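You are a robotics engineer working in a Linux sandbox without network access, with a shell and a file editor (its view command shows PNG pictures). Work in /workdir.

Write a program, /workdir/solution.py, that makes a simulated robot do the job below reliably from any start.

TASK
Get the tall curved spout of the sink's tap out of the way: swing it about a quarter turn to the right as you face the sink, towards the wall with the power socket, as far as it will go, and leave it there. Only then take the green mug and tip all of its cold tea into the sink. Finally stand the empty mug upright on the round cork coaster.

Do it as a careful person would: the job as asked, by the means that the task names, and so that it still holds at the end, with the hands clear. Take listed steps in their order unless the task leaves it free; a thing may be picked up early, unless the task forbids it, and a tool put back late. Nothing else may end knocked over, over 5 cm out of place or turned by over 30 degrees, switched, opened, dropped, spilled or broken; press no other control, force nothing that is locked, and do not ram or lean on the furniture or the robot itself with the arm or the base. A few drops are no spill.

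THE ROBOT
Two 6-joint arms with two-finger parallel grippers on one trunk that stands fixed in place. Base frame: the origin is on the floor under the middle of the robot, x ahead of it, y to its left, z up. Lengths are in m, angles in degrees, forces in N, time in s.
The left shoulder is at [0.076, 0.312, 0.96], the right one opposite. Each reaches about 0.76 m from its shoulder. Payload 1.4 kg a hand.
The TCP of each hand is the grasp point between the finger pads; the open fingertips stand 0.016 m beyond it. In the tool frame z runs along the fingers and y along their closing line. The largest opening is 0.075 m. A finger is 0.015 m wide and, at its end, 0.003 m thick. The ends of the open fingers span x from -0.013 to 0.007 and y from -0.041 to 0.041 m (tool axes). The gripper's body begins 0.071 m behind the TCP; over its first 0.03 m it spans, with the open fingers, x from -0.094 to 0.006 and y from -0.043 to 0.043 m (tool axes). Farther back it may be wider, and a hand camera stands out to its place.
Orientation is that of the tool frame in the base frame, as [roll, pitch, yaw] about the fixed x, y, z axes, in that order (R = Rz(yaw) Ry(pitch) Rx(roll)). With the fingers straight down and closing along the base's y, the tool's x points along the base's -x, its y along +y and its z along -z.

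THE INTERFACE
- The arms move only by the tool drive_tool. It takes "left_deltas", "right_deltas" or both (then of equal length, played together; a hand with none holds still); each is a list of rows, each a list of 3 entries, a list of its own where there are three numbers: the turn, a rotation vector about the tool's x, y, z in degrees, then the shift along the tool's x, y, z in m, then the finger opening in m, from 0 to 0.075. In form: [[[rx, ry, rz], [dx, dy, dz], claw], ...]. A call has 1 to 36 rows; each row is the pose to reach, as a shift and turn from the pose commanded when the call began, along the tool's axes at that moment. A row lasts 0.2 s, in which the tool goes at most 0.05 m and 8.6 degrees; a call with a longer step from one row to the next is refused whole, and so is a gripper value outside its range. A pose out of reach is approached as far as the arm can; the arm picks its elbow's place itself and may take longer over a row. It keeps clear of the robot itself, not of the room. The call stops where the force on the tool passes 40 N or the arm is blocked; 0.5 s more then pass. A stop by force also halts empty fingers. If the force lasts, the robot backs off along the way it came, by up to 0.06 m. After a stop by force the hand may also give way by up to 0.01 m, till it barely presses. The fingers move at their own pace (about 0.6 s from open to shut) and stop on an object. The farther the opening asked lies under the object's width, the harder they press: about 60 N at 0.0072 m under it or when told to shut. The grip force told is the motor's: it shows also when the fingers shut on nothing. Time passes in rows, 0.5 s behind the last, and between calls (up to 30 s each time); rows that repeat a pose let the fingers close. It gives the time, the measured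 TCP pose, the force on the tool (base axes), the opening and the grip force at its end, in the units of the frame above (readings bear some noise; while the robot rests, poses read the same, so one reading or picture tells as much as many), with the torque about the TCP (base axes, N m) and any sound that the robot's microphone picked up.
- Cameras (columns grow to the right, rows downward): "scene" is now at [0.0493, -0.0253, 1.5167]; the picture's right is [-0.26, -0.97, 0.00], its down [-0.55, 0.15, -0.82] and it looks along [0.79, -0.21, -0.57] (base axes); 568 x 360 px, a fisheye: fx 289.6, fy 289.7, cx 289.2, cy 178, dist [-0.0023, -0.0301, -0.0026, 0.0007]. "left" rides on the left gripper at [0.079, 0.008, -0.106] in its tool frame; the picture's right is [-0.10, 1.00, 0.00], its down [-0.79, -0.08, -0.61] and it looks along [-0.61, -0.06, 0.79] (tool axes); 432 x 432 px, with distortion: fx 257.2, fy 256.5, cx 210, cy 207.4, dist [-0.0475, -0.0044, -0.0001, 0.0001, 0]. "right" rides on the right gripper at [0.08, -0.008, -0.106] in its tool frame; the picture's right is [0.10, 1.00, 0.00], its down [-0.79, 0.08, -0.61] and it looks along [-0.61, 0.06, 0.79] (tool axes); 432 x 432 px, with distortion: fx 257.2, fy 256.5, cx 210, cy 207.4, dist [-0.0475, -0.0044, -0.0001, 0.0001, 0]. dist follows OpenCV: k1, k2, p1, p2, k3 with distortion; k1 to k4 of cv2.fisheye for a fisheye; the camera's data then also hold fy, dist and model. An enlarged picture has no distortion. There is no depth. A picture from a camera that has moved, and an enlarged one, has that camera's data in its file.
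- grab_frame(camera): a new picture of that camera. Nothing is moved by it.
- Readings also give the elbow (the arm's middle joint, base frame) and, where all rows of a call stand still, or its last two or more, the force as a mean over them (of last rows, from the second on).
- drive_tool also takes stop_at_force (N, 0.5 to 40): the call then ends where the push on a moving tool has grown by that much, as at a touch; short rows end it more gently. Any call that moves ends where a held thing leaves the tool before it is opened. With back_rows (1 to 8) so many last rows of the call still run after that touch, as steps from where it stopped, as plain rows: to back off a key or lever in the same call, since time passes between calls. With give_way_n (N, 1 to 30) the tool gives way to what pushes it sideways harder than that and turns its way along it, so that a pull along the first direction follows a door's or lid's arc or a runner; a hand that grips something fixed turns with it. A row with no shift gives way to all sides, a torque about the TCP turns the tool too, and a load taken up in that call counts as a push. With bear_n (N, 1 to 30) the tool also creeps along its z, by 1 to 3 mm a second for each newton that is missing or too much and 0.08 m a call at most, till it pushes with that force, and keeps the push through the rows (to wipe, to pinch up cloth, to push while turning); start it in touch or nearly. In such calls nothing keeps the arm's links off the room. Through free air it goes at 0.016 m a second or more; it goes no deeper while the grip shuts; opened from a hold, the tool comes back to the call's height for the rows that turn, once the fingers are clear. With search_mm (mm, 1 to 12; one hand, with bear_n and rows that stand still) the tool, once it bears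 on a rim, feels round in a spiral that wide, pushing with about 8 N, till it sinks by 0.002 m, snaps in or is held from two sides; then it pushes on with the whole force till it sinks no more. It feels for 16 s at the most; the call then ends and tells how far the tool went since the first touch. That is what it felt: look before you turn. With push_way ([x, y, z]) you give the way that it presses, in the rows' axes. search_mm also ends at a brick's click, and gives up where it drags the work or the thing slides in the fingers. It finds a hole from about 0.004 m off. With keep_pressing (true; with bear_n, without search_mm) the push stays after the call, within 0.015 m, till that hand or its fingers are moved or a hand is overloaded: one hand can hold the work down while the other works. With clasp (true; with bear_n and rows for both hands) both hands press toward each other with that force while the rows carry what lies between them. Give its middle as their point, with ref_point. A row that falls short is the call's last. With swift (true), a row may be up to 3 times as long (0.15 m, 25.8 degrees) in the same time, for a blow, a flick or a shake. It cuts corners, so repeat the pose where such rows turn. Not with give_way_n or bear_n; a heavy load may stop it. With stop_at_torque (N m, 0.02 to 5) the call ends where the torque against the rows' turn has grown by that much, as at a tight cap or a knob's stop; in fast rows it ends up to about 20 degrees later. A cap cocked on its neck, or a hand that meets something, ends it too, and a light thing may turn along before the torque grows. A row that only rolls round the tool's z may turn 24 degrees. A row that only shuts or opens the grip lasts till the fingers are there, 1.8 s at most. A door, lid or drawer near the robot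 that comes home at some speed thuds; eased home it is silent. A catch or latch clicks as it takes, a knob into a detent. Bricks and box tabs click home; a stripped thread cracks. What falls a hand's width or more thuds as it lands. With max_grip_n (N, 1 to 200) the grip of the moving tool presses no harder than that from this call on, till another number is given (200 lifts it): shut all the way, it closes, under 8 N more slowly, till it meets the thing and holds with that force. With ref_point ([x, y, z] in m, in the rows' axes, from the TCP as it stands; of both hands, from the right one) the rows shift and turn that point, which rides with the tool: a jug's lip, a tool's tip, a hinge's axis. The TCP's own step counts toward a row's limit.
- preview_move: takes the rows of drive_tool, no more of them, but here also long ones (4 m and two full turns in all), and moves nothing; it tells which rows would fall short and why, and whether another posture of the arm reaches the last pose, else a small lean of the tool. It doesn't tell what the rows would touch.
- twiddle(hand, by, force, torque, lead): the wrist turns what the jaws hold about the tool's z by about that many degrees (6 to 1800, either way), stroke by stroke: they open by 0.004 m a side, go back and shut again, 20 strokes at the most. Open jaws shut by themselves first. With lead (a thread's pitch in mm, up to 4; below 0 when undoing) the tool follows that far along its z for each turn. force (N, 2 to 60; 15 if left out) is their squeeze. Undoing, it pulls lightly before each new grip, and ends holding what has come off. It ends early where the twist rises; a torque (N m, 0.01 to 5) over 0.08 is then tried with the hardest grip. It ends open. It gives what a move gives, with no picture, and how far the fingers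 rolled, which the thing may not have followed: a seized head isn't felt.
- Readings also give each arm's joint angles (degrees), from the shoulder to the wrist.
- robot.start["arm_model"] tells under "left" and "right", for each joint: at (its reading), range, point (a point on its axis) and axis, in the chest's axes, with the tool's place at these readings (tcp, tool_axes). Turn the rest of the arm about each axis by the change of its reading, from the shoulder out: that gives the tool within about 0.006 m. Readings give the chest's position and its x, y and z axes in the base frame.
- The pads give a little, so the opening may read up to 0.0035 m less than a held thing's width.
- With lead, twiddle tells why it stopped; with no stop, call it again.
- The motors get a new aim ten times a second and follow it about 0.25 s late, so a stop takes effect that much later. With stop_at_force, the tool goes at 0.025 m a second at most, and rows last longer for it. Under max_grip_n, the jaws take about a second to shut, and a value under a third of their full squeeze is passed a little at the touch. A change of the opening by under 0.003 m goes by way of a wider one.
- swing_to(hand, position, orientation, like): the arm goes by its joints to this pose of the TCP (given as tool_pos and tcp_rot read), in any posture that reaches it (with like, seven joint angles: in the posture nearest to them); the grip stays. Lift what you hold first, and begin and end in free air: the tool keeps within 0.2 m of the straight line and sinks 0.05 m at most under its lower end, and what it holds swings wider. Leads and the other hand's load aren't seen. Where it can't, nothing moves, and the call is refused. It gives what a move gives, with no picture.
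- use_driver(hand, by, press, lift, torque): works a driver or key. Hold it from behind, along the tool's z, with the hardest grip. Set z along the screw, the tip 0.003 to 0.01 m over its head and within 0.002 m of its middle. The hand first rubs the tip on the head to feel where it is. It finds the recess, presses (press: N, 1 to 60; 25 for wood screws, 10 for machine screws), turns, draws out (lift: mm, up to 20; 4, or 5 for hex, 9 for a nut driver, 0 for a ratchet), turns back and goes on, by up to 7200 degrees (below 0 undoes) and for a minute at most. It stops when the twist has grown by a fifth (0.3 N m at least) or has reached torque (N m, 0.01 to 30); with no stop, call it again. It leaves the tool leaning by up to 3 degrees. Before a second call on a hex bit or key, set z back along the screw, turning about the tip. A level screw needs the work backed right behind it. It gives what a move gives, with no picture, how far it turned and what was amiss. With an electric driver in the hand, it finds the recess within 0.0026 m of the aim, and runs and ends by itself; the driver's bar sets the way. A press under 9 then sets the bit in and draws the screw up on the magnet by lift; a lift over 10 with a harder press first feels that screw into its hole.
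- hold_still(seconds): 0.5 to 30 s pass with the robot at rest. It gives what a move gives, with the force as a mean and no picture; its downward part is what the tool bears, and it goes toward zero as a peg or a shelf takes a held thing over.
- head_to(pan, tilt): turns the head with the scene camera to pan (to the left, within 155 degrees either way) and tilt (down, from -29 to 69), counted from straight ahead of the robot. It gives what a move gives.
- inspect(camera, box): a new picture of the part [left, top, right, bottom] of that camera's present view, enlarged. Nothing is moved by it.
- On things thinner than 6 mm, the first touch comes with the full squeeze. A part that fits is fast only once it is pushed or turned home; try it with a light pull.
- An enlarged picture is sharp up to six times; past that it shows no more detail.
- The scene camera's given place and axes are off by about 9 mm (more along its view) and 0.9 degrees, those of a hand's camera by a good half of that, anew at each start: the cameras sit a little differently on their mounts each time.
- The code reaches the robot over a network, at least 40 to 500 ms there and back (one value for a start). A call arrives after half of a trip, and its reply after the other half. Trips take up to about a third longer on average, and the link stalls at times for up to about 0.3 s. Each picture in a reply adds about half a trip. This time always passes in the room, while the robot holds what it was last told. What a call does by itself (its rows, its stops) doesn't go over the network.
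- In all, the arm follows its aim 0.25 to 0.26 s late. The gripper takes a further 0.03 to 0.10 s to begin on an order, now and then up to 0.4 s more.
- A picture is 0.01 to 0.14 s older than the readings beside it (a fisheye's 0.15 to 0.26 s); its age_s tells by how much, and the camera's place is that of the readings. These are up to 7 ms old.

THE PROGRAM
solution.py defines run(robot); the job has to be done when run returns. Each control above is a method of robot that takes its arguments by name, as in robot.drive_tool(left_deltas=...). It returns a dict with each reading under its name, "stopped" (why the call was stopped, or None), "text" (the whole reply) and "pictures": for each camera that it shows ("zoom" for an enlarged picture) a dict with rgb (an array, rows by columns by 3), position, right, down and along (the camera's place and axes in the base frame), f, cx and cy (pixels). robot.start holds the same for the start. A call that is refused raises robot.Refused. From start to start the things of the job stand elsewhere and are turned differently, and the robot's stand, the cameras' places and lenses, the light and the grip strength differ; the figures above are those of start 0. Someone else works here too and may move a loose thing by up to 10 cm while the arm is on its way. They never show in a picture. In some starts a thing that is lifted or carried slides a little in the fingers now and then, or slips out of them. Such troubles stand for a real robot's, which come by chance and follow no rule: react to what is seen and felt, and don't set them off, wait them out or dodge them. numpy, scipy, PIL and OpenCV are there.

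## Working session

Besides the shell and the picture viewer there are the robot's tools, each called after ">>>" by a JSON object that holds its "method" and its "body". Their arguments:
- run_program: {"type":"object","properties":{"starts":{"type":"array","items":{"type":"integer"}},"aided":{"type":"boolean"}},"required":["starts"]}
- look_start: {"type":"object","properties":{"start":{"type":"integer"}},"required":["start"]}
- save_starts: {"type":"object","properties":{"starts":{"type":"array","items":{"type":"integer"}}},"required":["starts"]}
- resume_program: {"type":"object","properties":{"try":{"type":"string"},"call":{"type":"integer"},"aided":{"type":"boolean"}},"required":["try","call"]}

Start 0 reads:
time_s: 0.0
left_tool_pos: [0.2388, 0.4643, 1.0345]
left_tcp_rot: [179.2, 0.5, -179.9]
left_contact_force: [0.1, 0.2, -0.7]
left_ft_torque: [0.01, 0.0, 0.01]
left_width: 0.0751
left_grasp_force: 0.0
left_joint angles: [-36.2, 1.3, 0.0, 90.7, 87.1, 90.4, -36.0]
left_elbow: [0.0805, 0.3144, 1.2239]
right_tool_pos: [0.4989, -0.2984, 0.8814]
right_tcp_rot: [-179.8, 0.7, 180.0]
right_contact_force: [0.7, 0.6, 0.0]
right_ft_torque: [0.0, 0.0, 0.01]
right_width: 0.0749
right_grasp_force: 0.1
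right_joint angles: [0.3, 51.9, 0.0, 52.0, 75.4, 90.2, 0.3]
right_elbow: [0.2893, -0.3002, 1.1214]
chest position: [0.0001, -0.0002, 0.9601]
chest axes: [[1.0, 0.0, 0.0], [0.0, 1.0, 0.0], [0.0, 0.0, 1.0]]
head pan, tilt: [-14.9, 34.9]
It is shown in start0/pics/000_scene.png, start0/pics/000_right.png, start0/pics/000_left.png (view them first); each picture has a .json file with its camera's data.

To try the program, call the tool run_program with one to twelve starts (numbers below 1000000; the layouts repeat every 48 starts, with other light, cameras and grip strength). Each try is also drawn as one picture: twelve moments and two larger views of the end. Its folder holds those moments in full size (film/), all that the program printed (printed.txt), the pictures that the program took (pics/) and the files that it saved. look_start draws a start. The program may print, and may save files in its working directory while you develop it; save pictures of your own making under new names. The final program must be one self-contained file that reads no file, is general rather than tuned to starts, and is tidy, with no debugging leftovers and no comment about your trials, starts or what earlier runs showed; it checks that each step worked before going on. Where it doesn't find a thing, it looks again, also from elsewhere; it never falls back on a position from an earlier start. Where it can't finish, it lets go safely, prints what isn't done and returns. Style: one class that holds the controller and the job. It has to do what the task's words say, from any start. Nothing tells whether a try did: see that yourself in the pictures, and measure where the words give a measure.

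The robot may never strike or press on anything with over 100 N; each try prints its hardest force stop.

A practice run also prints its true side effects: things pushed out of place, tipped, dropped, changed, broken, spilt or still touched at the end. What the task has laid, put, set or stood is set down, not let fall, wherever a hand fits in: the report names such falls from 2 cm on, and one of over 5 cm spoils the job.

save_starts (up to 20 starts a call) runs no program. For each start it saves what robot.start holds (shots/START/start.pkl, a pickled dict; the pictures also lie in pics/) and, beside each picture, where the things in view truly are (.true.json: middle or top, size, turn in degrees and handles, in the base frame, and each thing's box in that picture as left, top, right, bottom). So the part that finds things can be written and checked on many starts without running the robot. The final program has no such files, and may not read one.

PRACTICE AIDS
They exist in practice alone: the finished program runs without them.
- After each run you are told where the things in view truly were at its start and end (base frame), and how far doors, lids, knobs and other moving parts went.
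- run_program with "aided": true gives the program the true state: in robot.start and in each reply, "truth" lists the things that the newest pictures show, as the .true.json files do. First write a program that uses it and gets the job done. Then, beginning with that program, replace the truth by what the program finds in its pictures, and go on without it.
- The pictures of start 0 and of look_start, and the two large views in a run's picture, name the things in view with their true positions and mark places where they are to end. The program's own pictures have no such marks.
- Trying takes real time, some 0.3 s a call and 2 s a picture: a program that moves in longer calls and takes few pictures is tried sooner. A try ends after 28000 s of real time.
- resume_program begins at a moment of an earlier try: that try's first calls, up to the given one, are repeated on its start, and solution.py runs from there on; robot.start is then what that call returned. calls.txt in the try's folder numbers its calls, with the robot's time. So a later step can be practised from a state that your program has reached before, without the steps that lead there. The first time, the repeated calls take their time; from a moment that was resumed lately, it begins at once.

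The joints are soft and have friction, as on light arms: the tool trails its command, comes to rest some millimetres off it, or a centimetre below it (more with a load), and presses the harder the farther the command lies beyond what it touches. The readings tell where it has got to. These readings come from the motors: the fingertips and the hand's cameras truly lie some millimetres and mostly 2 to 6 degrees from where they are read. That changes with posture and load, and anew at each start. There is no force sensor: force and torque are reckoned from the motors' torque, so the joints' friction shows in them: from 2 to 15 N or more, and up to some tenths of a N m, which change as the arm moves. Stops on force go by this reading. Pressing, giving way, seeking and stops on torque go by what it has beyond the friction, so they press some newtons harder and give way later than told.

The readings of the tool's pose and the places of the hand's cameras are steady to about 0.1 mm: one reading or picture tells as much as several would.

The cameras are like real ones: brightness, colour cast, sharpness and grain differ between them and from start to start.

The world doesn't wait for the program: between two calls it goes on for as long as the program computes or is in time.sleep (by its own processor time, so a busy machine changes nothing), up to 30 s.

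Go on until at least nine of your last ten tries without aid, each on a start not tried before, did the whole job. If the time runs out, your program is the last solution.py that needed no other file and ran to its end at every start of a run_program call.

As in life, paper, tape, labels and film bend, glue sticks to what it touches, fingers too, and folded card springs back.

```bash
cd /workdir; ls -laR . | head -50; cat start0/pics/*.json; nproc; free -g; python3 -c "import cv2, scipy, numpy; print(cv2.__version__, scipy.__version__, numpy.__version__)"; pip list 2>/dev/null
```

```text
.:
total 16
drwxr-xr-x  4 agent agent 4096 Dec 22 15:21 .
drwxr-xr-x 22 root  root  4096 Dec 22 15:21 ..
drwxr-xr-x  2 agent agent 4096 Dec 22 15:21 pics
drwxr-xr-x  3 agent agent 4096 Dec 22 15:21 start0

./pics:
total 8
drwxr-xr-x 2 agent agent 4096 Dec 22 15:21 .
drwxr-xr-x 4 agent agent 4096 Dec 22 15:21 ..

./start0:
total 12
drwxr-xr-x 3 agent agent 4096 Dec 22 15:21 .
drwxr-xr-x 4 agent agent 4096 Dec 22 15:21 ..
drwxr-xr-x 2 agent agent 4096 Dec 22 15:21 pics

./start0/pics:
total 700
drwxr-xr-x 2 agent agent   4096 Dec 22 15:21 .
drwxr-xr-x 3 agent agent   4096 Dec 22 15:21 ..
-rw-r--r-- 1 agent agent    278 Jan  1  1970 000_left.json
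-rw-r--r-- 1 agent agent 246788 Jan  1  1970 000_left.png
-rw-r--r-- 1 agent agent    280 Jan  1  1970 000_right.json
-rw-r--r-- 1 agent agent 181202 Jan  1  1970 000_right.png
-rw-r--r-- 1 agent agent    277 Jan  1  1970 000_scene.json
-rw-r--r-- 1 agent agent 262072 Jan  1  1970 000_scene.png
{"position": [0.1593, 0.4703, 1.1396], "right": [0.0968, 0.9951, 0.0164], "down": [0.7825, -0.0862, 0.6167], "along": [0.6151, -0.0469, -0.787], "f": 257.2, "cx": 210.0, "cy": 207.4, "fy": 256.5, "dist": [-0.0475, -0.0044, -0.0001, 0.0001, 0], "model": "radial", "age_s": 0.099}{"position": [0.4177, -0.3046, 0.9864], "right": [-0.0968, 0.9953, -0.0043], "down": [0.7797, 0.0785, 0.6212], "along": [0.6186, 0.0567, -0.7837], "f": 257.2, "cx": 210.0, "cy": 207.4, "fy": 256.5, "dist": [-0.0475, -0.0044, -0.0001, 0.0001, 0], "model": "radial", "age_s": 0.093}{"position": [0.0493, -0.0253, 1.5167], "right": [-0.257, -0.9664, 0.0], "down": [-0.5531, 0.1471, -0.8201], "along": [0.7925, -0.2108, -0.5723], "f": 289.6, "cx": 289.2, "cy": 178.0, "fy": 289.7, "dist": [-0.0023, -0.0301, -0.0026, 0.0007], "model": "fisheye", "age_s": 0.194}2
               total        used        free      shared  buff/cache   available
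Mem:               3           0           3           0           0           3
Swap:              0           0           0
4.12.0 1.16.1 2.3.5
```

View /workdir/start0/pics/000_scene.png

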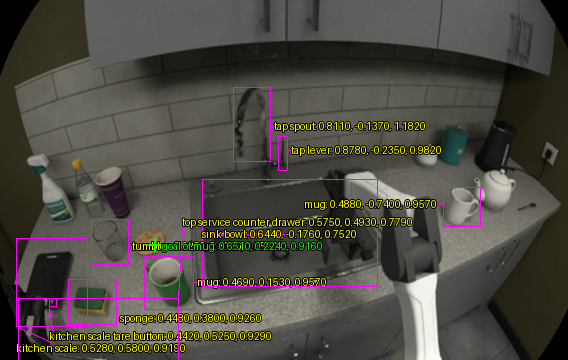

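View /workdir/start0/pics/000_right.png

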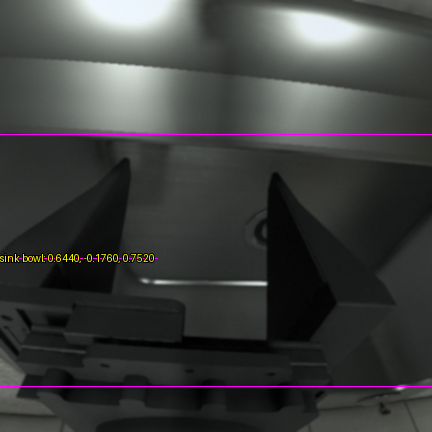

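View /workdir/start0/pics/000_left.png

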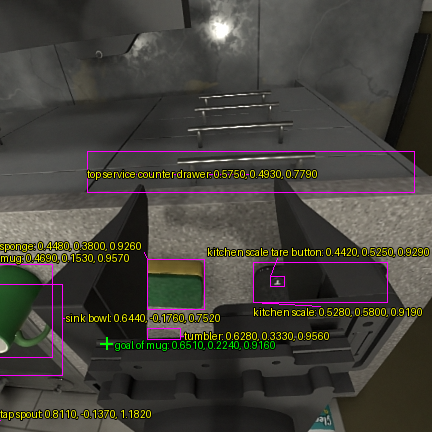

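>>> {"method": "save_starts", "body": {"starts": [0,1,2,3,4,5,6,7,8,9,10,11,12,13,14,15,16,17,18,19]}}

```text
shots/0: start.pkl, pics/000_scene.true.json, pics/000_right.true.json, pics/000_left.true.json
shots/1: start.pkl, pics/000_scene.true.json, pics/000_right.true.json, pics/000_left.true.json
shots/2: start.pkl, pics/000_scene.true.json, pics/000_right.true.json, pics/000_left.true.json
shots/3: start.pkl, pics/000_scene.true.json, pics/000_right.true.json, pics/000_left.true.json
shots/4: start.pkl, pics/000_scene.true.json, pics/000_right.true.json, pics/000_left.true.json
shots/5: start.pkl, pics/000_scene.true.json, pics/000_right.true.json, pics/000_left.true.json
shots/6: start.pkl, pics/000_scene.true.json, pics/000_right.true.json, pics/000_left.true.json
shots/7: start.pkl, pics/000_scene.true.json, pics/000_right.true.json, pics/000_left.true.json
shots/8: start.pkl, pics/000_scene.true.json, pics/000_right.true.json, pics/000_left.true.json
shots/9: start.pkl, pics/000_scene.true.json, pics/000_right.true.json, pics/000_left.true.json
shots/10: start.pkl, pics/000_scene.true.json, pics/000_right.true.json, pics/000_left.true.json
shots/11: start.pkl, pics/000_scene.true.json, pics/000_right.true.json, pics/000_left.true.json
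shots/12: start.pkl, pics/000_scene.true.json, pics/000_right.true.json, pics/000_left.true.json
shots/13: start.pkl, pics/000_scene.true.json, pics/000_right.true.json, pics/000_left.true.json
shots/14: start.pkl, pics/000_scene.true.json, pics/000_right.true.json, pics/000_left.true.json
shots/15: start.pkl, pics/000_scene.true.json, pics/000_right.true.json, pics/000_left.true.json
shots/16: start.pkl, pics/000_scene.true.json, pics/000_right.true.json, pics/000_left.true.json
shots/17: start.pkl, pics/000_scene.true.json, pics/000_right.true.json, pics/000_left.true.json
shots/18: start.pkl, pics/000_scene.true.json, pics/000_right.true.json, pics/000_left.true.json
shots/19: start.pkl, pics/000_scene.true.json, pics/000_right.true.json, pics/000_left.true.json
```

```bash
cd /workdir; ls shots/0/pics; cat shots/0/pics/000_scene.true.json; python3 -c "
import pickle
d=pickle.load(open('shots/0/start.pkl','rb'))
for k,v in d.items():
    if k=='pictures':
        for c,p in v.items(): print(c,{a:(b if a!='rgb' else b.shape) for a,b in p.items()})
    else: print(k,':',v)
"
```

```text
000_left.json
000_left.png
000_left.true.json
000_right.json
000_right.png
000_right.true.json
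000_scene.json
000_scene.png
000_scene.true.json
{"time_s": 0.0, "things": [{"name": "tap spout", "centre": [0.811, -0.137, 1.182], "handles": [[0.713, -0.081, 1.146]], "moves": "turns", "axis": [0.0, 0.0, 1.0], "pivot": [0.878, -0.176, 1.002], "now": -30.0, "shut_open": [0.0, 60.0], "box": [233, 87, 270, 161]}, {"name": "mug", "centre": [0.469, 0.153, 0.957], "size": [0.116, 0.078, 0.095], "yaw": 52.0, "tilt": 0, "foot_top_z": [0.91, 1.005], "handles": [[0.502, 0.195, 0.965]], "box": [144, 256, 193, 309]}, {"name": "sink bowl", "centre": [0.644, -0.176, 0.752], "size": [0.468, 0.381, 0.316], "yaw": -90.0, "tilt": 0, "foot_top_z": [0.594, 0.91], "box": [202, 179, 377, 286]}, {"name": "coaster", "top": [0.651, 0.224, 0.916], "size": [0.08, 0.08], "yaw": -98.0}, {"name": "kitchen scale tare button", "centre": [0.442, 0.525, 0.929], "handles": [[0.442, 0.525, 0.931]], "moves": "slides", "axis": [0.0, 0.0, -1.0], "now": -0.0, "shut_open": [0.0, 0.002], "box": [49, 298, 56, 306]}, {"name": "sponge", "centre": [0.448, 0.38, 0.926], "corners": [[0.414, 0.338, 0.927], [0.474, 0.333, 0.913], [0.482, 0.422, 0.913], [0.422, 0.427, 0.913]], "top_z": 0.942, "box": [68, 279, 116, 324]}, {"name": "kitchen scale", "centre": [0.528, 0.58, 0.919], "size": [0.17, 0.22, 0.018], "yaw": -90.0, "tilt": 0, "foot_top_z": [0.91, 0.928], "box": [16, 238, 87, 326]}, {"name": "tap lever", "centre": [0.878, -0.235, 0.982], "handles": [[0.878, -0.241, 1.048]], "moves": "turns", "axis": [0.0, -1.0, 0.0], "pivot": [0.878, -0.222, 0.962], "now": -0.0, "shut_open": [0.0, 40.0], "box": [278, 136, 287, 170]}, {"name": "tumbler", "centre": [0.628, 0.333, 0.956], "size": [0.08, 0.078, 0.092], "yaw": -90.0, "tilt": 0, "foot_top_z": [0.91, 1.002], "box": [91, 219, 128, 264]}, {"name": "top service counter drawer",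 "centre": [0.575, 0.493, 0.779], "handles": [[0.33, 0.493, 0.796]], "moves": "slides", "axis": [-1.0, 0.0, 0.0], "now": 0.0, "shut_open": [0.0, 0.475], "box": [18, 298, 178, 402]}, {"name": "mug", "centre": [0.488, -0.74, 0.957], "size": [0.116, 0.078, 0.095], "yaw": -120.0, "tilt": 0, "foot_top_z": [0.91, 1.005], "handles": [[0.461, -0.786, 0.965]], "box": [443, 187, 480, 226]}]}stopped : None
text : time_s: 0.0
left_tool_pos: [0.2388, 0.4643, 1.0345]
left_tcp_rot: [179.2, 0.5, -179.9]
left_contact_force: [0.1, 0.2, -0.7]
left_ft_torque: [0.01, 0.0, 0.01]
left_width: 0.0751
left_grasp_force: 0.0
left_joint angles: [-36.2, 1.3, 0.0, 90.7, 87.1, 90.4, -36.0]
left_elbow: [0.0805, 0.3144, 1.2239]
right_tool_pos: [0.4989, -0.2984, 0.8814]
right_tcp_rot: [-179.8, 0.7, 180.0]
right_contact_force: [0.7, 0.6, 0.0]
right_ft_torque: [0.0, 0.0, 0.01]
right_width: 0.0749
right_grasp_force: 0.1
right_joint angles: [0.3, 51.9, 0.0, 52.0, 75.4, 90.2, 0.3]
right_elbow: [0.2893, -0.3002, 1.1214]
chest position: [0.0001, -0.0002, 0.9601]
chest axes: [[1.0, 0.0, 0.0], [0.0, 1.0, 0.0], [0.0, 0.0, 1.0]]
head pan, tilt: [-14.9, 34.9]
time_s : 0.0
left_tool_pos : [0.2388, 0.4643, 1.0345]
left_tcp_rot : [179.2, 0.5, -179.9]
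left_contact_force : [0.1, 0.2, -0.7]
left_ft_torque : [0.01, 0.0, 0.01]
left_width : 0.0751
left_grasp_force : 0.0
left_joint angles : [-36.2, 1.3, 0.0, 90.7, 87.1, 90.4, -36.0]
left_elbow : [0.0805, 0.3144, 1.2239]
right_tool_pos : [0.4989, -0.2984, 0.8814]
right_tcp_rot : [-179.8, 0.7, 180.0]
right_contact_force : [0.7, 0.6, 0.0]
right_ft_torque : [0.0, 0.0, 0.01]
right_width : 0.0749
right_grasp_force : 0.1
right_joint angles : [0.3, 51.9, 0.0, 52.0, 75.4, 90.2, 0.3]
right_elbow : [0.2893, -0.3002, 1.1214]
chest position : [0.0001, -0.0002, 0.9601]
chest axes : [[1.0, 0.0, 0.0], [0.0, 1.0, 0.0], [0.0, 0.0, 1.0]]
head pan, tilt : [-14.9, 34.9]
scene {'position': array([ 0.0493, -0.0253,  1.5167]), 'right': array([-0.257 , -0.9664,  0.    ]), 'down': array([-0.5531,  0.1471, -0.8201]), 'along': array([ 0.7925, -0.2108, -0.5723]), 'f': 289.6, 'cx': 289.2, 'cy': 178.0, 'fy': 289.7, 'dist': array([-0.0023, -0.0301, -0.0026,  0.0007]), 'model': 'fisheye', 'age_s': 0.194, 'rgb': (360, 568, 3)}
right {'position': array([ 0.4177, -0.3046,  0.9864]), 'right': array([-0.0968,  0.9953, -0.0043]), 'down': array([0.7797, 0.0785, 0.6212]), 'along': array([ 0.6186,  0.0567, -0.7837]), 'f': 257.2, 'cx': 210.0, 'cy': 207.4, 'fy': 256.5, 'dist': array([-0.0475, -0.0044, -0.0001,  0.0001,  0.    ]), 'model': 'radial', 'age_s': 0.093, 'rgb': (432, 432, 3)}
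left {'position': array([0.1593, 0.4703, 1.1396]), 'right': array([0.0968, 0.9951, 0.0164]), 'down': array([ 0.7825, -0.0862,  0.6167]), 'along': array([ 0.6151, -0.0469, -0.787 ]), 'f': 257.2, 'cx': 210.0, 'cy': 207.4, 'fy': 256.5, 'dist': array([-0.0475, -0.0044, -0.0001,  0.0001,  0.    ]), 'model': 'radial', 'age_s': 0.099, 'rgb': (432, 432, 3)}
arm_model : {'left': {'at': [-36.18, 1.34, 0.0, 90.7, 87.1, 90.41, -36.05], 'range': [[-148.0, 173.0], [-88.0, 118.0], [0.0, 0.0], [2.0, 175.0], [-88.0, 88.0], [2.0, 178.0], [-118.0, 118.0]], 'point': [[0.06, 0.3, -0.0409], [0.0762, 0.3118, 0.0], [0.0762, 0.3118, 0.0], [0.0811, 0.3154, 0.2639], [0.2805, 0.4612, 0.3152], [0.3133, 0.4852, 0.2418], [0.2817, 0.4624, 0.2059]], 'axis': [[0.0, 0.0, -1.0], [-0.5903, 0.8072, 0.0], [0.0, 0.0, 0.0], [-0.5903, 0.8072, 0.0], [-0.5903, 0.8072, 0.0], [0.8071, 0.5902, 0.015], [-0.0079, -0.0147, 0.9999]], 'slides': [False, False, False, False, False, False, False], 'tcp': [0.2387, 0.4642, 0.0745], 'tool_axes': [[-1.0, -0.0022, -0.0079], [-0.0023, 0.9999, 0.0147], [0.0079, 0.0147, -0.9999]]}, 'right': {'at': [0.28, 51.93, 0.0, 51.96, 75.41, 90.23, 0.25], 'range': [[-148.0, 173.0], [-88.0, 118.0], [0.0, 0.0], [2.0, 175.0], [-88.0, 88.0], [2.0, 178.0], [-118.0, 118.0]], 'point': [[0.06, -0.3, -0.0409], [0.08, -0.2999, 0.0], [0.08, -0.2999, 0.0], [0.2878, -0.2989, 0.1628], [0.5401, -0.2976, 0.1622], [0.5805, -0.2975, 0.0887], [0.5414, -0.2978, 0.0529]], 'axis': [[0.0, 0.0, 1.0], [-0.0049, 1.0, 0.0], [0.0, 0.0, 0.0], [-0.0049, 1.0, 0.0], [-0.0049, 1.0, 0.0], [-0.9999, -0.0049, -0.0121], [0.0121, -0.0039, -0.9999]], 'slides': [False, False, False, False, False, False, False], 'tcp': [0.499, -0.2983, -0.0786], 'tool_axes': [[-0.9999, -0.0005, -0.0121], [-0.0004, 1.0, -0.0039], [0.0121, -0.0039, -0.9999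]]}}
```

>>> {"method": "save_starts", "body": {"starts": [20,21,22,23,24,25,26,27,28,29,30,31]}}

```text
shots/20: start.pkl, pics/000_scene.true.json, pics/000_right.true.json, pics/000_left.true.json
shots/21: start.pkl, pics/000_scene.true.json, pics/000_right.true.json, pics/000_left.true.json
shots/22: start.pkl, pics/000_scene.true.json, pics/000_right.true.json, pics/000_left.true.json
shots/23: start.pkl, pics/000_scene.true.json, pics/000_right.true.json, pics/000_left.true.json
shots/24: start.pkl, pics/000_scene.true.json, pics/000_right.true.json, pics/000_left.true.json
shots/25: start.pkl, pics/000_scene.true.json, pics/000_right.true.json, pics/000_left.true.json
shots/26: start.pkl, pics/000_scene.true.json, pics/000_right.true.json, pics/000_left.true.json
shots/27: start.pkl, pics/000_scene.true.json, pics/000_right.true.json, pics/000_left.true.json
shots/28: start.pkl, pics/000_scene.true.json, pics/000_right.true.json, pics/000_left.true.json
shots/29: start.pkl, pics/000_scene.true.json, pics/000_right.true.json, pics/000_left.true.json
shots/30: start.pkl, pics/000_scene.true.json, pics/000_right.true.json, pics/000_left.true.json
shots/31: start.pkl, pics/000_scene.true.json, pics/000_right.true.json, pics/000_left.true.json
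```

```bash
cd /workdir; cat > summ.py <<'E'
import json,pickle,glob,numpy as np
for s in range(32):
    d=pickle.load(open(f'shots/{s}/start.pkl','rb'))
    T=json.load(open(f'shots/{s}/pics/000_scene.true.json'))['things']
    print('==',s,'chest',d['chest position'],'head',d['head pan, tilt'],'L',d['left_tool_pos'],'R',d['right_tool_pos'])
    oth=[]
    for t in T:
        n=t['name']
        if n=='tap spout': print('  spout',t['centre'],t['handles'],t['pivot'],t['now'],t['shut_open'])
        elif n=='mug': print('  mug',t['centre'],t['size'],t['yaw'],t['handles'])
        elif n=='coaster': print('  coaster',t['top'],t['size'])
        elif n=='sink bowl': print('  sink',t['centre'],t['size'],t['yaw'],t['foot_top_z'])
        else: oth.append((n,t.get('centre',t.get('top'))))
    print('  ',oth)
E
python3 summ.py
```

```text
== 0 chest [0.0001, -0.0002, 0.9601] head [-14.9, 34.9] L [0.2388, 0.4643, 1.0345] R [0.4989, -0.2984, 0.8814]
  spout [0.811, -0.137, 1.182] [[0.713, -0.081, 1.146]] [0.878, -0.176, 1.002] -30.0 [0.0, 60.0]
  mug [0.469, 0.153, 0.957] [0.116, 0.078, 0.095] 52.0 [[0.502, 0.195, 0.965]]
  sink [0.644, -0.176, 0.752] [0.468, 0.381, 0.316] -90.0 [0.594, 0.91]
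  coaster [0.651, 0.224, 0.916] [0.08, 0.08]
  mug [0.488, -0.74, 0.957] [0.116, 0.078, 0.095] -120.0 [[0.461, -0.786, 0.965]]
   [('kitchen scale tare button', [0.442, 0.525, 0.929]), ('sponge', [0.448, 0.38, 0.926]), ('kitchen scale', [0.528, 0.58, 0.919]), ('tap lever', [0.878, -0.235, 0.982]), ('tumbler', [0.628, 0.333, 0.956]), ('top service counter drawer', [0.575, 0.493, 0.779])]
== 1 chest [-0.0, 0.0, 0.9599] head [-25.9, 43.8] L [0.2344, 0.4617, 1.0341] R [0.4972, -0.2989, 0.8743]
  spout [0.811, -0.137, 1.182] [[0.713, -0.081, 1.146]] [0.878, -0.176, 1.002] -30.0 [0.0, 60.0]
  mug [0.393, 0.178, 0.957] [0.116, 0.078, 0.095] 63.0 [[0.418, 0.225, 0.965]]
  sink [0.644, -0.176, 0.752] [0.468, 0.381, 0.316] -90.0 [0.594, 0.91]
  coaster [0.642, 0.184, 0.916] [0.08, 0.08]
  mug [0.488, -0.74, 0.957] [0.116, 0.078, 0.095] -120.0 [[0.461, -0.786, 0.965]]
   [('kitchen scale tare button', [0.442, 0.525, 0.929]), ('sponge', [0.448, 0.38, 0.926]), ('kitchen scale', [0.528, 0.58, 0.919]), ('tap lever', [0.878, -0.235, 0.982]), ('top service counter drawer', [0.575, 0.493, 0.779]), ('tumbler', [0.628, 0.325, 0.956])]
== 2 chest [0.0, 0.0, 0.9601] head [-21.4, 60.0] L [0.2375, 0.4618, 1.0344] R [0.4969, -0.2979, 0.8737]
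  spout [0.811, -0.137, 1.182] [[0.713, -0.081, 1.146]] [0.878, -0.176, 1.002] -30.0 [0.0, 60.0]
  mug [0.451, 0.184, 0.957] [0.116, 0.078, 0.095] 166.0 [[0.399, 0.198, 0.965]]
  sink [0.644, -0.176, 0.752] [0.468, 0.381, 0.316] -90.0 [0.594, 0.91]
  coaster [0.608, 0.256, 0.916] [0.08, 0.08]
  mug [0.488, -0.74, 0.957] [0.116, 0.078, 0.095] -120.0 [[0.461, -0.786, 0.965]]Traceback (most recent call last):
  File "/workdir/summ.py", line 11, in <module>
    elif n=='coaster': print('  coaster',t['top'],t['size'])
                                         ~^^^^^^^
KeyError: 'top'
```

```bash
cd /workdir; mkdir -p v; cat > mont.py <<'E'
import sys,cv2,numpy as np
def mont(files,out,cols,scale=1.0):
    ims=[cv2.imread(f) if isinstance(f,str) else f for f in files]
    ims=[cv2.resize(i,None,fx=scale,fy=scale,interpolation=cv2.INTER_AREA if scale<1 else cv2.INTER_CUBIC) for i in ims]
    h=max(i.shape[0] for i in ims);w=max(i.shape[1] for i in ims)
    rows=(len(ims)+cols-1)//cols
    M=np.zeros((rows*h,cols*w,3),np.uint8)
    for k,i in enumerate(ims):
        M[k//cols*h:k//cols*h+i.shape[0],k%cols*w:k%cols*w+i.shape[1]]=i
    cv2.imwrite(out,M)
if __name__=='__main__':
    mont(sys.argv[4:],sys.argv[1],int(sys.argv[2]),float(sys.argv[3]))
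E
python3 mont.py v/a.png 3 1 $(for i in 0 1 2 3 4 5 6 7 8 9 10 11; do echo shots/$i/pics/000_scene.png; done)
```

```text
(no output)
```

View /workdir/v/a.png

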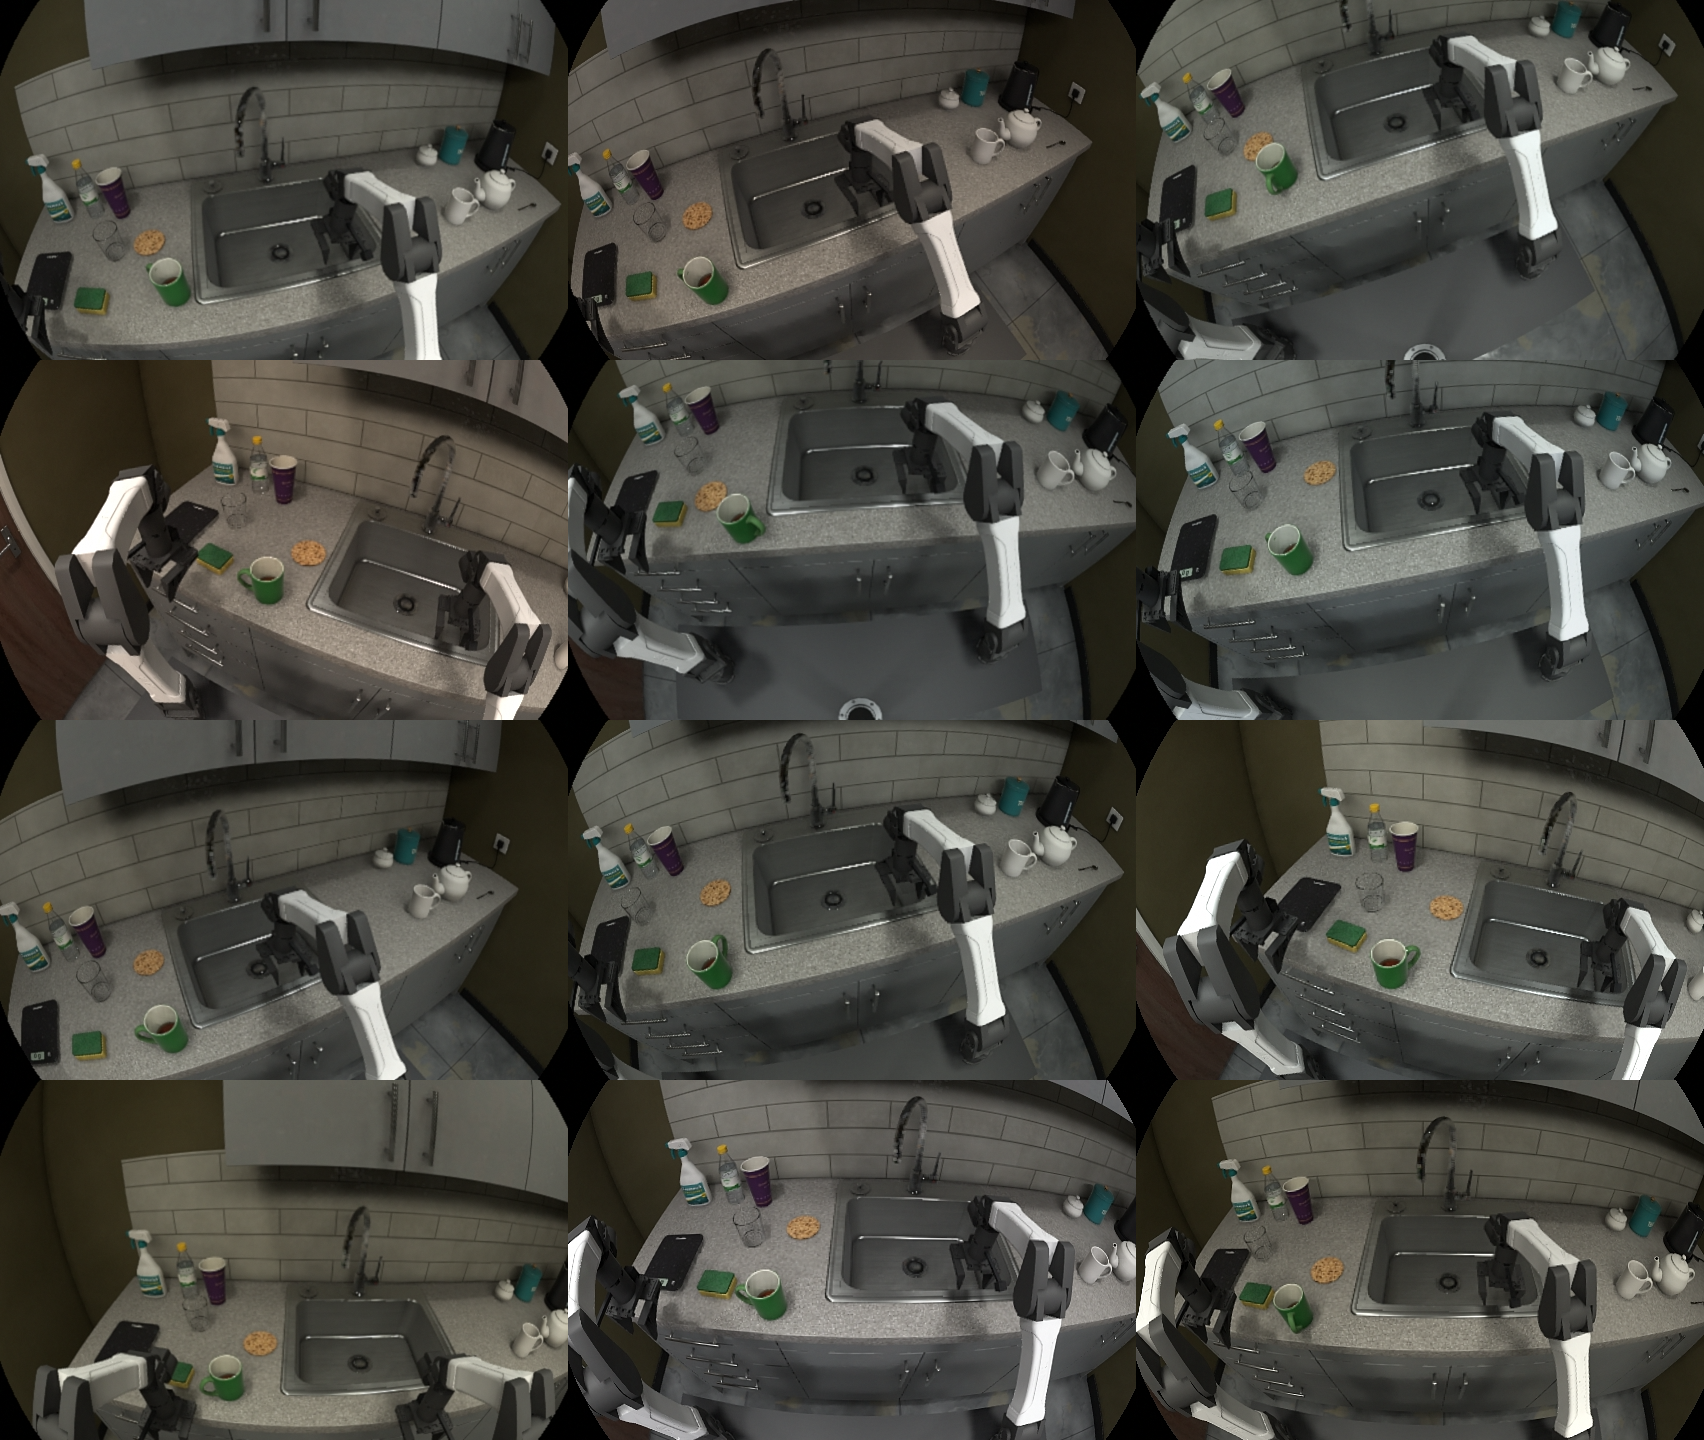

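```bash
cd /workdir; cat > summ.py <<'E'
import json,pickle,glob,numpy as np,sys
for s in range(32):
    d=pickle.load(open(f'shots/{s}/start.pkl','rb'))
    T=json.load(open(f'shots/{s}/pics/000_scene.true.json'))['things']
    o=f"{s} L{np.round(d['left_tool_pos'],2)} R{np.round(d['right_tool_pos'],2)}"
    for t in T:
        n=t['name']
        if n=='tap spout': o+=f" piv{t['pivot']} {t['now']}"
        elif n=='mug' and t['centre'][1]>-0.5: o+=f" mug{t['centre'][:2]} {t['yaw']}"
        elif n=='coaster': o+=f" co{t.get('top',t.get('centre'))}"
        elif n=='sink bowl': o+=f" sink{t['centre'][:2]}{t['yaw']}"
        elif n=='tumbler': o+=f" tu{t['centre'][:2]}"
        elif n=='sponge': o+=f" sp{t['centre'][:2]}"
    print(o)
E
python3 summ.py; python3 - <<'E'
import json,glob
seen={}
for f in sorted(glob.glob('/workdir/shots/*/pics/*.true.json')):
    for t in json.load(open(f))['things']:
        seen.setdefault((t['name'],tuple(t.keys())),(f,t))
for k,v in seen.items(): print(v[0][15:18],v[1])
E
```

```text
0 L[0.24 0.46 1.03] R[ 0.5  -0.3   0.88] piv[0.878, -0.176, 1.002] -30.0 mug[0.469, 0.153] 52.0 sink[0.644, -0.176]-90.0 co[0.651, 0.224, 0.916] sp[0.448, 0.38] tu[0.628, 0.333]
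1 L[0.23 0.46 1.03] R[ 0.5  -0.3   0.87] piv[0.878, -0.176, 1.002] -30.0 mug[0.393, 0.178] 63.0 sink[0.644, -0.176]-90.0 co[0.642, 0.184, 0.916] sp[0.448, 0.38] tu[0.628, 0.325]
2 L[0.24 0.46 1.03] R[ 0.5  -0.3   0.87] piv[0.878, -0.176, 1.002] -30.0 mug[0.451, 0.184] 166.0 sink[0.644, -0.176]-90.0 co[0.608, 0.256, 0.916] sp[0.448, 0.38] co[0.608, 0.256, 0.913] tu[0.659, 0.37]
3 L[0.24 0.46 1.03] R[ 0.48 -0.2   0.88] piv[0.878, -0.076, 1.002] -30.0 mug[0.415, 0.306] 111.0 sink[0.644, -0.076]-90.0 co[0.596, 0.255, 0.916] sp[0.448, 0.48] tu[0.628, 0.524] co[0.596, 0.255, 0.913]
4 L[0.24 0.46 1.03] R[ 0.49 -0.2   0.88] piv[0.878, -0.076, 1.002] -30.0 mug[0.374, 0.223] -119.0 sink[0.644, -0.076]-90.0 co[0.502, 0.362, 0.916] sp[0.448, 0.48] co[0.502, 0.362, 0.913] tu[0.628, 0.443]
5 L[0.24 0.46 1.03] R[ 0.5  -0.3   0.87] piv[0.878, -0.176, 1.002] -30.0 mug[0.428, 0.22] 56.0 sink[0.644, -0.176]-90.0 co[0.712, 0.153, 0.916] sp[0.448, 0.38] tu[0.659, 0.37]
6 L[0.24 0.46 1.03] R[ 0.5  -0.3   0.88] piv[0.878, -0.276, 1.002] -30.0 mug[0.414, 0.067] 87.0 sink[0.644, -0.276]-90.0 co[0.69, 0.067, 0.916] sp[0.448, 0.28] co[0.69, 0.067, 0.913]
7 L[0.24 0.47 1.03] R[ 0.5  -0.3   0.89] piv[0.878, -0.126, 1.002] -30.0 mug[0.394, 0.207] -32.0 sink[0.644, -0.126]-90.0 co[0.651, 0.228, 0.916] sp[0.448, 0.43] tu[0.628, 0.488]
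8 L[0.24 0.46 1.03] R[ 0.5  -0.3   0.88] piv[0.878, -0.176, 1.002] -30.0 mug[0.389, 0.208] -46.0 sink[0.644, -0.176]-90.0 co[0.648, 0.154, 0.916] sp[0.448, 0.38] tu[0.597, 0.37]
9 L[0.31 0.3  0.89] R[ 0.31 -0.3   0.88] piv[0.928, -0.226, 1.002] -30.0 mug[0.463, 0.185] 130.0 sink[0.695, -0.226]-90.0 co[0.653, 0.112, 0.916] sp[0.498, 0.33] co[0.653, 0.112, 0.913] tu[0.721, 0.32]
10 L[0.24 0.46 1.03] R[ 0.49 -0.3   0.87] piv[0.878, -0.176, 1.002] -30.0 mug[0.398, 0.236] 91.0 sink[0.644, -0.176]-90.0 co[0.676, 0.181, 0.916] sp[0.448, 0.38] tu[0.628, 0.325]
11 L[0.24 0.46 1.03] R[ 0.49 -0.2   0.88] piv[0.878, -0.076, 1.002] -30.0 mug[0.38, 0.318] -159.0 sink[0.644, -0.076]-90.0 co[0.566, 0.289, 0.916] sp[0.448, 0.48] co[0.566, 0.289, 0.913] tu[0.628, 0.54]
12 L[0.31 0.3  0.88] R[ 0.31 -0.3   0.88] piv[0.928, -0.026, 1.002] -30.0 mug[0.476, 0.401] -162.0 sink[0.695, -0.026]-90.0 co[0.713, 0.297, 0.916] sp[0.498, 0.53] co[0.713, 0.297, 0.913]
13 L[0.24 0.46 1.03] R[ 0.5  -0.3   0.88] piv[0.878, -0.176, 1.002] -30.0 mug[0.398, 0.247] 1.0 sink[0.644, -0.176]-90.0 co[0.687, 0.199, 0.916] sp[0.448, 0.38] tu[0.628, 0.424]
14 L[0.24 0.46 1.03] R[ 0.49 -0.2   0.88] piv[0.878, -0.076, 1.002] -30.0 mug[0.412, 0.306] -132.0 sink[0.644, -0.076]-90.0 co[0.745, 0.292, 0.916] sp[0.448, 0.48]
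15 L[0.24 0.46 1.04] R[ 0.5  -0.3   0.87] piv[0.878, -0.176, 1.002] -30.0 mug[0.463, 0.132] 0.0 sink[0.644, -0.176]-90.0 co[0.633, 0.207, 0.916] sp[0.448, 0.38]
16 L[0.31 0.3  0.88] R[ 0.31 -0.3   0.88] piv[0.928, -0.026, 1.002] -30.0 mug[0.511, 0.358] 66.0 sink[0.695, -0.026]-90.0 co[0.678, 0.4, 0.916] sp[0.498, 0.53] co[0.678, 0.4, 0.913]
17 L[0.24 0.46 1.03] R[ 0.5  -0.3   0.88] piv[0.878, -0.176, 1.002] -30.0 mug[0.397, 0.232] 155.0 sink[0.644, -0.176]-90.0 co[0.643, 0.196, 0.916] sp[0.448, 0.38] tu[0.628, 0.41]
18 L[0.24 0.46 1.03] R[ 0.5  -0.3   0.87] piv[0.878, -0.176, 1.002] -30.0 mug[0.417, 0.196] 54.0 sink[0.644, -0.176]-90.0 co[0.665, 0.204, 0.916] sp[0.448, 0.38] tu[0.628, 0.404]
19 L[0.24 0.46 1.03] R[ 0.5  -0.3   0.87] piv[0.878, -0.176, 1.002] -30.0 mug[0.387, 0.232] 87.0 sink[0.644, -0.176]-90.0 co[0.549, 0.236, 0.916] sp[0.448, 0.38] co[0.549, 0.236, 0.913] tu[0.628, 0.394]
20 L[0.31 0.3  0.89] R[ 0.31 -0.3   0.88] piv[0.928, -0.026, 1.002] -30.0 mug[0.497, 0.406] -177.0 sink[0.695, -0.026]-90.0 co[0.774, 0.36, 0.916] sp[0.498, 0.53]
21 L[0.24 0.46 1.03] R[ 0.5  -0.3   0.88] piv[0.878, -0.176, 1.002] -30.0 mug[0.386, 0.19] -39.0 sink[0.644, -0.176]-90.0 co[0.597, 0.179, 0.916] sp[0.448, 0.38] tu[0.628, 0.408]
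22 L[0.24 0.47 1.03] R[ 0.48 -0.2   0.87] piv[0.878, -0.076, 1.002] -30.0 mug[0.418, 0.243] -97.0 sink[0.644, -0.076]-90.0 co[0.676, 0.307, 0.916] sp[0.448, 0.48]
23 L[0.24 0.46 1.03] R[ 0.49 -0.2   0.88] piv[0.878, -0.076, 1.002] -30.0 mug[0.372, 0.303] 71.0 sink[0.644, -0.076]-90.0 co[0.642, 0.335, 0.916] sp[0.448, 0.48] tu[0.597, 0.47] co[0.642, 0.335, 0.913]
24 L[0.24 0.46 1.03] R[ 0.5  -0.3   0.88] piv[0.878, -0.126, 1.002] -30.0 mug[0.382, 0.244] -3.0 sink[0.644, -0.126]-90.0 co[0.53, 0.214, 0.916] sp[0.448, 0.43] tu[0.597, 0.42] co[0.53, 0.214, 0.913]
25 L[0.24 0.46 1.03] R[ 0.5  -0.3   0.88] piv[0.878, -0.176, 1.002] -30.0 mug[0.404, 0.224] -40.0 sink[0.644, -0.176]-90.0 co[0.627, 0.16, 0.916] sp[0.448, 0.38] tu[0.628, 0.331]
26 L[0.24 0.46 1.03] R[ 0.49 -0.2   0.87] piv[0.878, -0.076, 1.002] -30.0 mug[0.443, 0.282] -65.0 sink[0.644, -0.076]-90.0 co[0.732, 0.256, 0.916] sp[0.448, 0.48] tu[0.665, 0.47]
27 L[0.24 0.46 1.03] R[ 0.5  -0.3   0.87] piv[0.878, -0.176, 1.002] -30.0 mug[0.398, 0.175] 60.0 sink[0.644, -0.176]-90.0 co[0.611, 0.194, 0.916] sp[0.448, 0.38] tu[0.628, 0.434]
28 L[0.24 0.46 1.03] R[ 0.49 -0.2   0.88] piv[0.878, -0.076, 1.002] -30.0 mug[0.507, 0.288] -22.0 sink[0.644, -0.076]-90.0 co[0.666, 0.299, 0.916] sp[0.448, 0.48] tu[0.651, 0.47]
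29 L[0.24 0.46 1.03] R[ 0.49 -0.2   0.88] piv[0.878, -0.076, 1.002] -30.0 mug[0.385, 0.262] 36.0 sink[0.644, -0.076]-90.0 co[0.527, 0.324, 0.916] sp[0.448, 0.48] co[0.527, 0.324, 0.913] tu[0.628, 0.445]
30 L[0.24 0.47 1.03] R[ 0.5  -0.3   0.87] piv[0.878, -0.176, 1.002] -30.0 mug[0.443, 0.205] -23.0 sink[0.644, -0.176]-90.0 co[0.648, 0.191, 0.916] sp[0.448, 0.38] tu[0.664, 0.37]
31 L[0.31 0.3  1.03] R[ 0.24 -0.46  1.03] piv[0.878, 0.024, 1.002] -30.0 mug[0.451, 0.354] 59.0 sink[0.644, 0.024]-90.0 co[0.689, 0.385, 0.916] sp[0.448, 0.58] tu[0.628, 0.528] co[0.689, 0.385, 0.913]
0/p {'name': 'tap spout', 'centre': [0.811, -0.137, 1.182], 'handles': [[0.713, -0.081, 1.146]], 'moves': 'turns', 'axis': [0.0, 0.0, 1.0], 'pivot': [0.878, -0.176, 1.002], 'now': -30.0, 'shut_open': [0.0, 60.0], 'box': [-19, 409, -13, 419]}
0/p {'name': 'mug', 'centre': [0.469, 0.153, 0.957], 'size': [0.116, 0.078, 0.095], 'yaw': 52.0, 'tilt': 0, 'foot_top_z': [0.91, 1.005], 'handles': [[0.502, 0.195, 0.965]], 'box': [-30, 264, 52, 357]}
0/p {'name': 'sink bowl', 'centre': [0.644, -0.176, 0.752], 'size': [0.468, 0.381, 0.316], 'yaw': -90.0, 'tilt': 0, 'foot_top_z': [0.594, 0.91], 'box': [-29, 284, 62, 375]}
0/p {'name': 'coaster', 'top': [0.651, 0.224, 0.916], 'size': [0.08, 0.08], 'yaw': -98.0}
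0/p {'name': 'kitchen scale tare button', 'centre': [0.442, 0.525, 0.929], 'handles': [[0.442, 0.525, 0.931]], 'moves': 'slides', 'axis': [0.0, 0.0, -1.0], 'now': -0.0, 'shut_open': [0.0, 0.002], 'box': [270, 276, 284, 286]}
0/p {'name': 'sponge', 'centre': [0.448, 0.38, 0.926], 'corners': [[0.414, 0.338, 0.927], [0.474, 0.333, 0.913], [0.482, 0.422, 0.913], [0.422, 0.427, 0.913]], 'top_z': 0.942, 'box': [147, 259, 204, 309]}
0/p {'name': 'kitchen scale', 'centre': [0.528, 0.58, 0.919], 'size': [0.17, 0.22, 0.018], 'yaw': -90.0, 'tilt': 0, 'foot_top_z': [0.91, 0.928], 'box': [253, 262, 387, 302]}
0/p {'name': 'tap lever', 'centre': [0.878, -0.235, 0.982], 'handles': [[0.878, -0.241, 1.048]], 'moves': 'turns', 'axis': [0.0, -1.0, 0.0], 'pivot': [0.878, -0.222, 0.962], 'now': -0.0, 'shut_open': [0.0, 40.0]}
0/p {'name': 'tumbler', 'centre': [0.628, 0.333, 0.956], 'size': [0.08, 0.078, 0.092], 'yaw': -90.0, 'tilt': 0, 'foot_top_z': [0.91, 1.002], 'box': [147, 328, 180, 339]}
0/p {'name': 'top service counter drawer', 'centre': [0.575, 0.493, 0.779], 'handles': [[0.33, 0.493, 0.796]], 'moves': 'slides', 'axis': [-1.0, 0.0, 0.0], 'now': 0.0, 'shut_open': [0.0, 0.475], 'box': [87, 151, 414, 192]}
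0/p {'name': 'mug', 'centre': [0.488, -0.74, 0.957], 'size': [0.116, 0.078, 0.095], 'yaw': -120.0, 'tilt': 0, 'foot_top_z': [0.91, 1.005], 'handles': [[0.461, -0.786, 0.965]]}
0/p {'name': 'tap spout', 'centre': [0.811, -0.137, 1.182], 'handles': [[0.713, -0.081, 1.146]], 'moves': 'turns', 'axis': [0.0, 0.0, 1.0], 'pivot': [0.878, -0.176, 1.002], 'now': -30.0, 'shut_open': [0.0, 60.0]}
0/p {'name': 'kitchen scale tare button', 'centre': [0.442, 0.525, 0.929], 'handles': [[0.442, 0.525, 0.931]], 'moves': 'slides', 'axis': [0.0, 0.0, -1.0], 'now': -0.0, 'shut_open': [0.0, 0.002]}
0/p {'name': 'sponge', 'centre': [0.448, 0.38, 0.926], 'corners': [[0.414, 0.338, 0.927], [0.474, 0.333, 0.913], [0.482, 0.422, 0.913], [0.422, 0.427, 0.913]], 'top_z': 0.942}
0/p {'name': 'kitchen scale', 'centre': [0.528, 0.58, 0.919], 'size': [0.17, 0.22, 0.018], 'yaw': -90.0, 'tilt': 0, 'foot_top_z': [0.91, 0.928]}
0/p {'name': 'tumbler', 'centre': [0.628, 0.333, 0.956], 'size': [0.08, 0.078, 0.092], 'yaw': -90.0, 'tilt': 0, 'foot_top_z': [0.91, 1.002]}
0/p {'name': 'top service counter drawer', 'centre': [0.575, 0.493, 0.779], 'handles': [[0.33, 0.493, 0.796]], 'moves': 'slides', 'axis': [-1.0, 0.0, 0.0], 'now': 0.0, 'shut_open': [0.0, 0.475]}
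0/p {'name': 'tap lever', 'centre': [0.878, -0.235, 0.982], 'handles': [[0.878, -0.241, 1.048]], 'moves': 'turns', 'axis': [0.0, -1.0, 0.0], 'pivot': [0.878, -0.222, 0.962], 'now': -0.0, 'shut_open': [0.0, 40.0], 'box': [278, 136, 287, 170]}
11/ {'name': 'coaster', 'centre': [0.566, 0.289, 0.913], 'size': [0.1, 0.1, 0.006], 'yaw': 137.0, 'tilt': 0, 'foot_top_z': [0.91, 0.916], 'box': [141, 307, 154, 333]}
11/ {'name': 'coaster', 'centre': [0.566, 0.289, 0.913], 'size': [0.1, 0.1, 0.006], 'yaw': 137.0, 'tilt': 0, 'foot_top_z': [0.91, 0.916]}
31/ {'name': 'teapot', 'centre': [0.508, -0.74, 0.969], 'size': [0.253, 0.14, 0.119], 'yaw': -100.0, 'tilt': 0, 'foot_top_z': [0.91, 1.029], 'handles': [[0.487, -0.859, 0.978]]}
31/ {'name': 'teapot lid', 'centre': [0.507, -0.744, 1.039], 'size': [0.086, 0.086, 0.04], 'yaw': -100.0, 'tilt': 0, 'foot_top_z': [1.019, 1.059], 'handles': [[0.507, -0.744, 1.055]]}
31/ {'name': 'teapot', 'centre': [0.508, -0.74, 0.969], 'size': [0.253, 0.14, 0.119], 'yaw': -100.0, 'tilt': 0, 'foot_top_z': [0.91, 1.029], 'handles': [[0.487, -0.859, 0.978]], 'box': [-30, 259, 40, 370]}
31/ {'name': 'teapot lid', 'centre': [0.507, -0.744, 1.039], 'size': [0.086, 0.086, 0.04], 'yaw': -100.0, 'tilt': 0, 'foot_top_z': [1.019, 1.059], 'handles': [[0.507, -0.744, 1.055]], 'box': [-26, 350, -4, 375]}
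6/p {'name': 'sink stopper', 'centre': [0.872, -0.086, 0.926], 'size': [0.068, 0.068, 0.027], 'yaw': -90.0, 'tilt': 0, 'foot_top_z': [0.912, 0.939], 'handles': [[0.872, -0.086, 0.935]], 'box': [23, 363, 50, 380]}
9/p {'name': 'second service counter drawer', 'centre': [0.625, 0.443, 0.635], 'handles': [[0.38, 0.443, 0.652]], 'moves': 'slides', 'axis': [-1.0, 0.0, 0.0], 'now': 0.0, 'shut_open': [0.0, 0.475], 'box': [138, 126, 451, 208]}
```

```bash
cd /workdir; cat > solution.py <<'E'
import numpy as np, pickle
def run(robot):
    log=[robot.start]
    r=robot.drive_tool(right_deltas=[[[0,0,0],[0,0,-0.03*i],0.075] for i in range(1,7)])
    print(r['text']); print(r.keys(), r['pictures'].keys()); log.append(r)
    r=robot.head_to(pan=0,tilt=40); print(r['text']); print(r['pictures'].keys()); log.append(r)
    for box in ([290,40,410,160],[190,230,290,330],[180,170,280,270],[260,130,460,290]):
        r=robot.inspect(camera='scene',box=box); log.append(r)
    print(r['text'],{k:(v if k!='rgb' else v.shape) for k,v in r['pictures']['zoom'].items()})
    pickle.dump(log,open('log.pkl','wb'))
E
```

```text
(no output)
```

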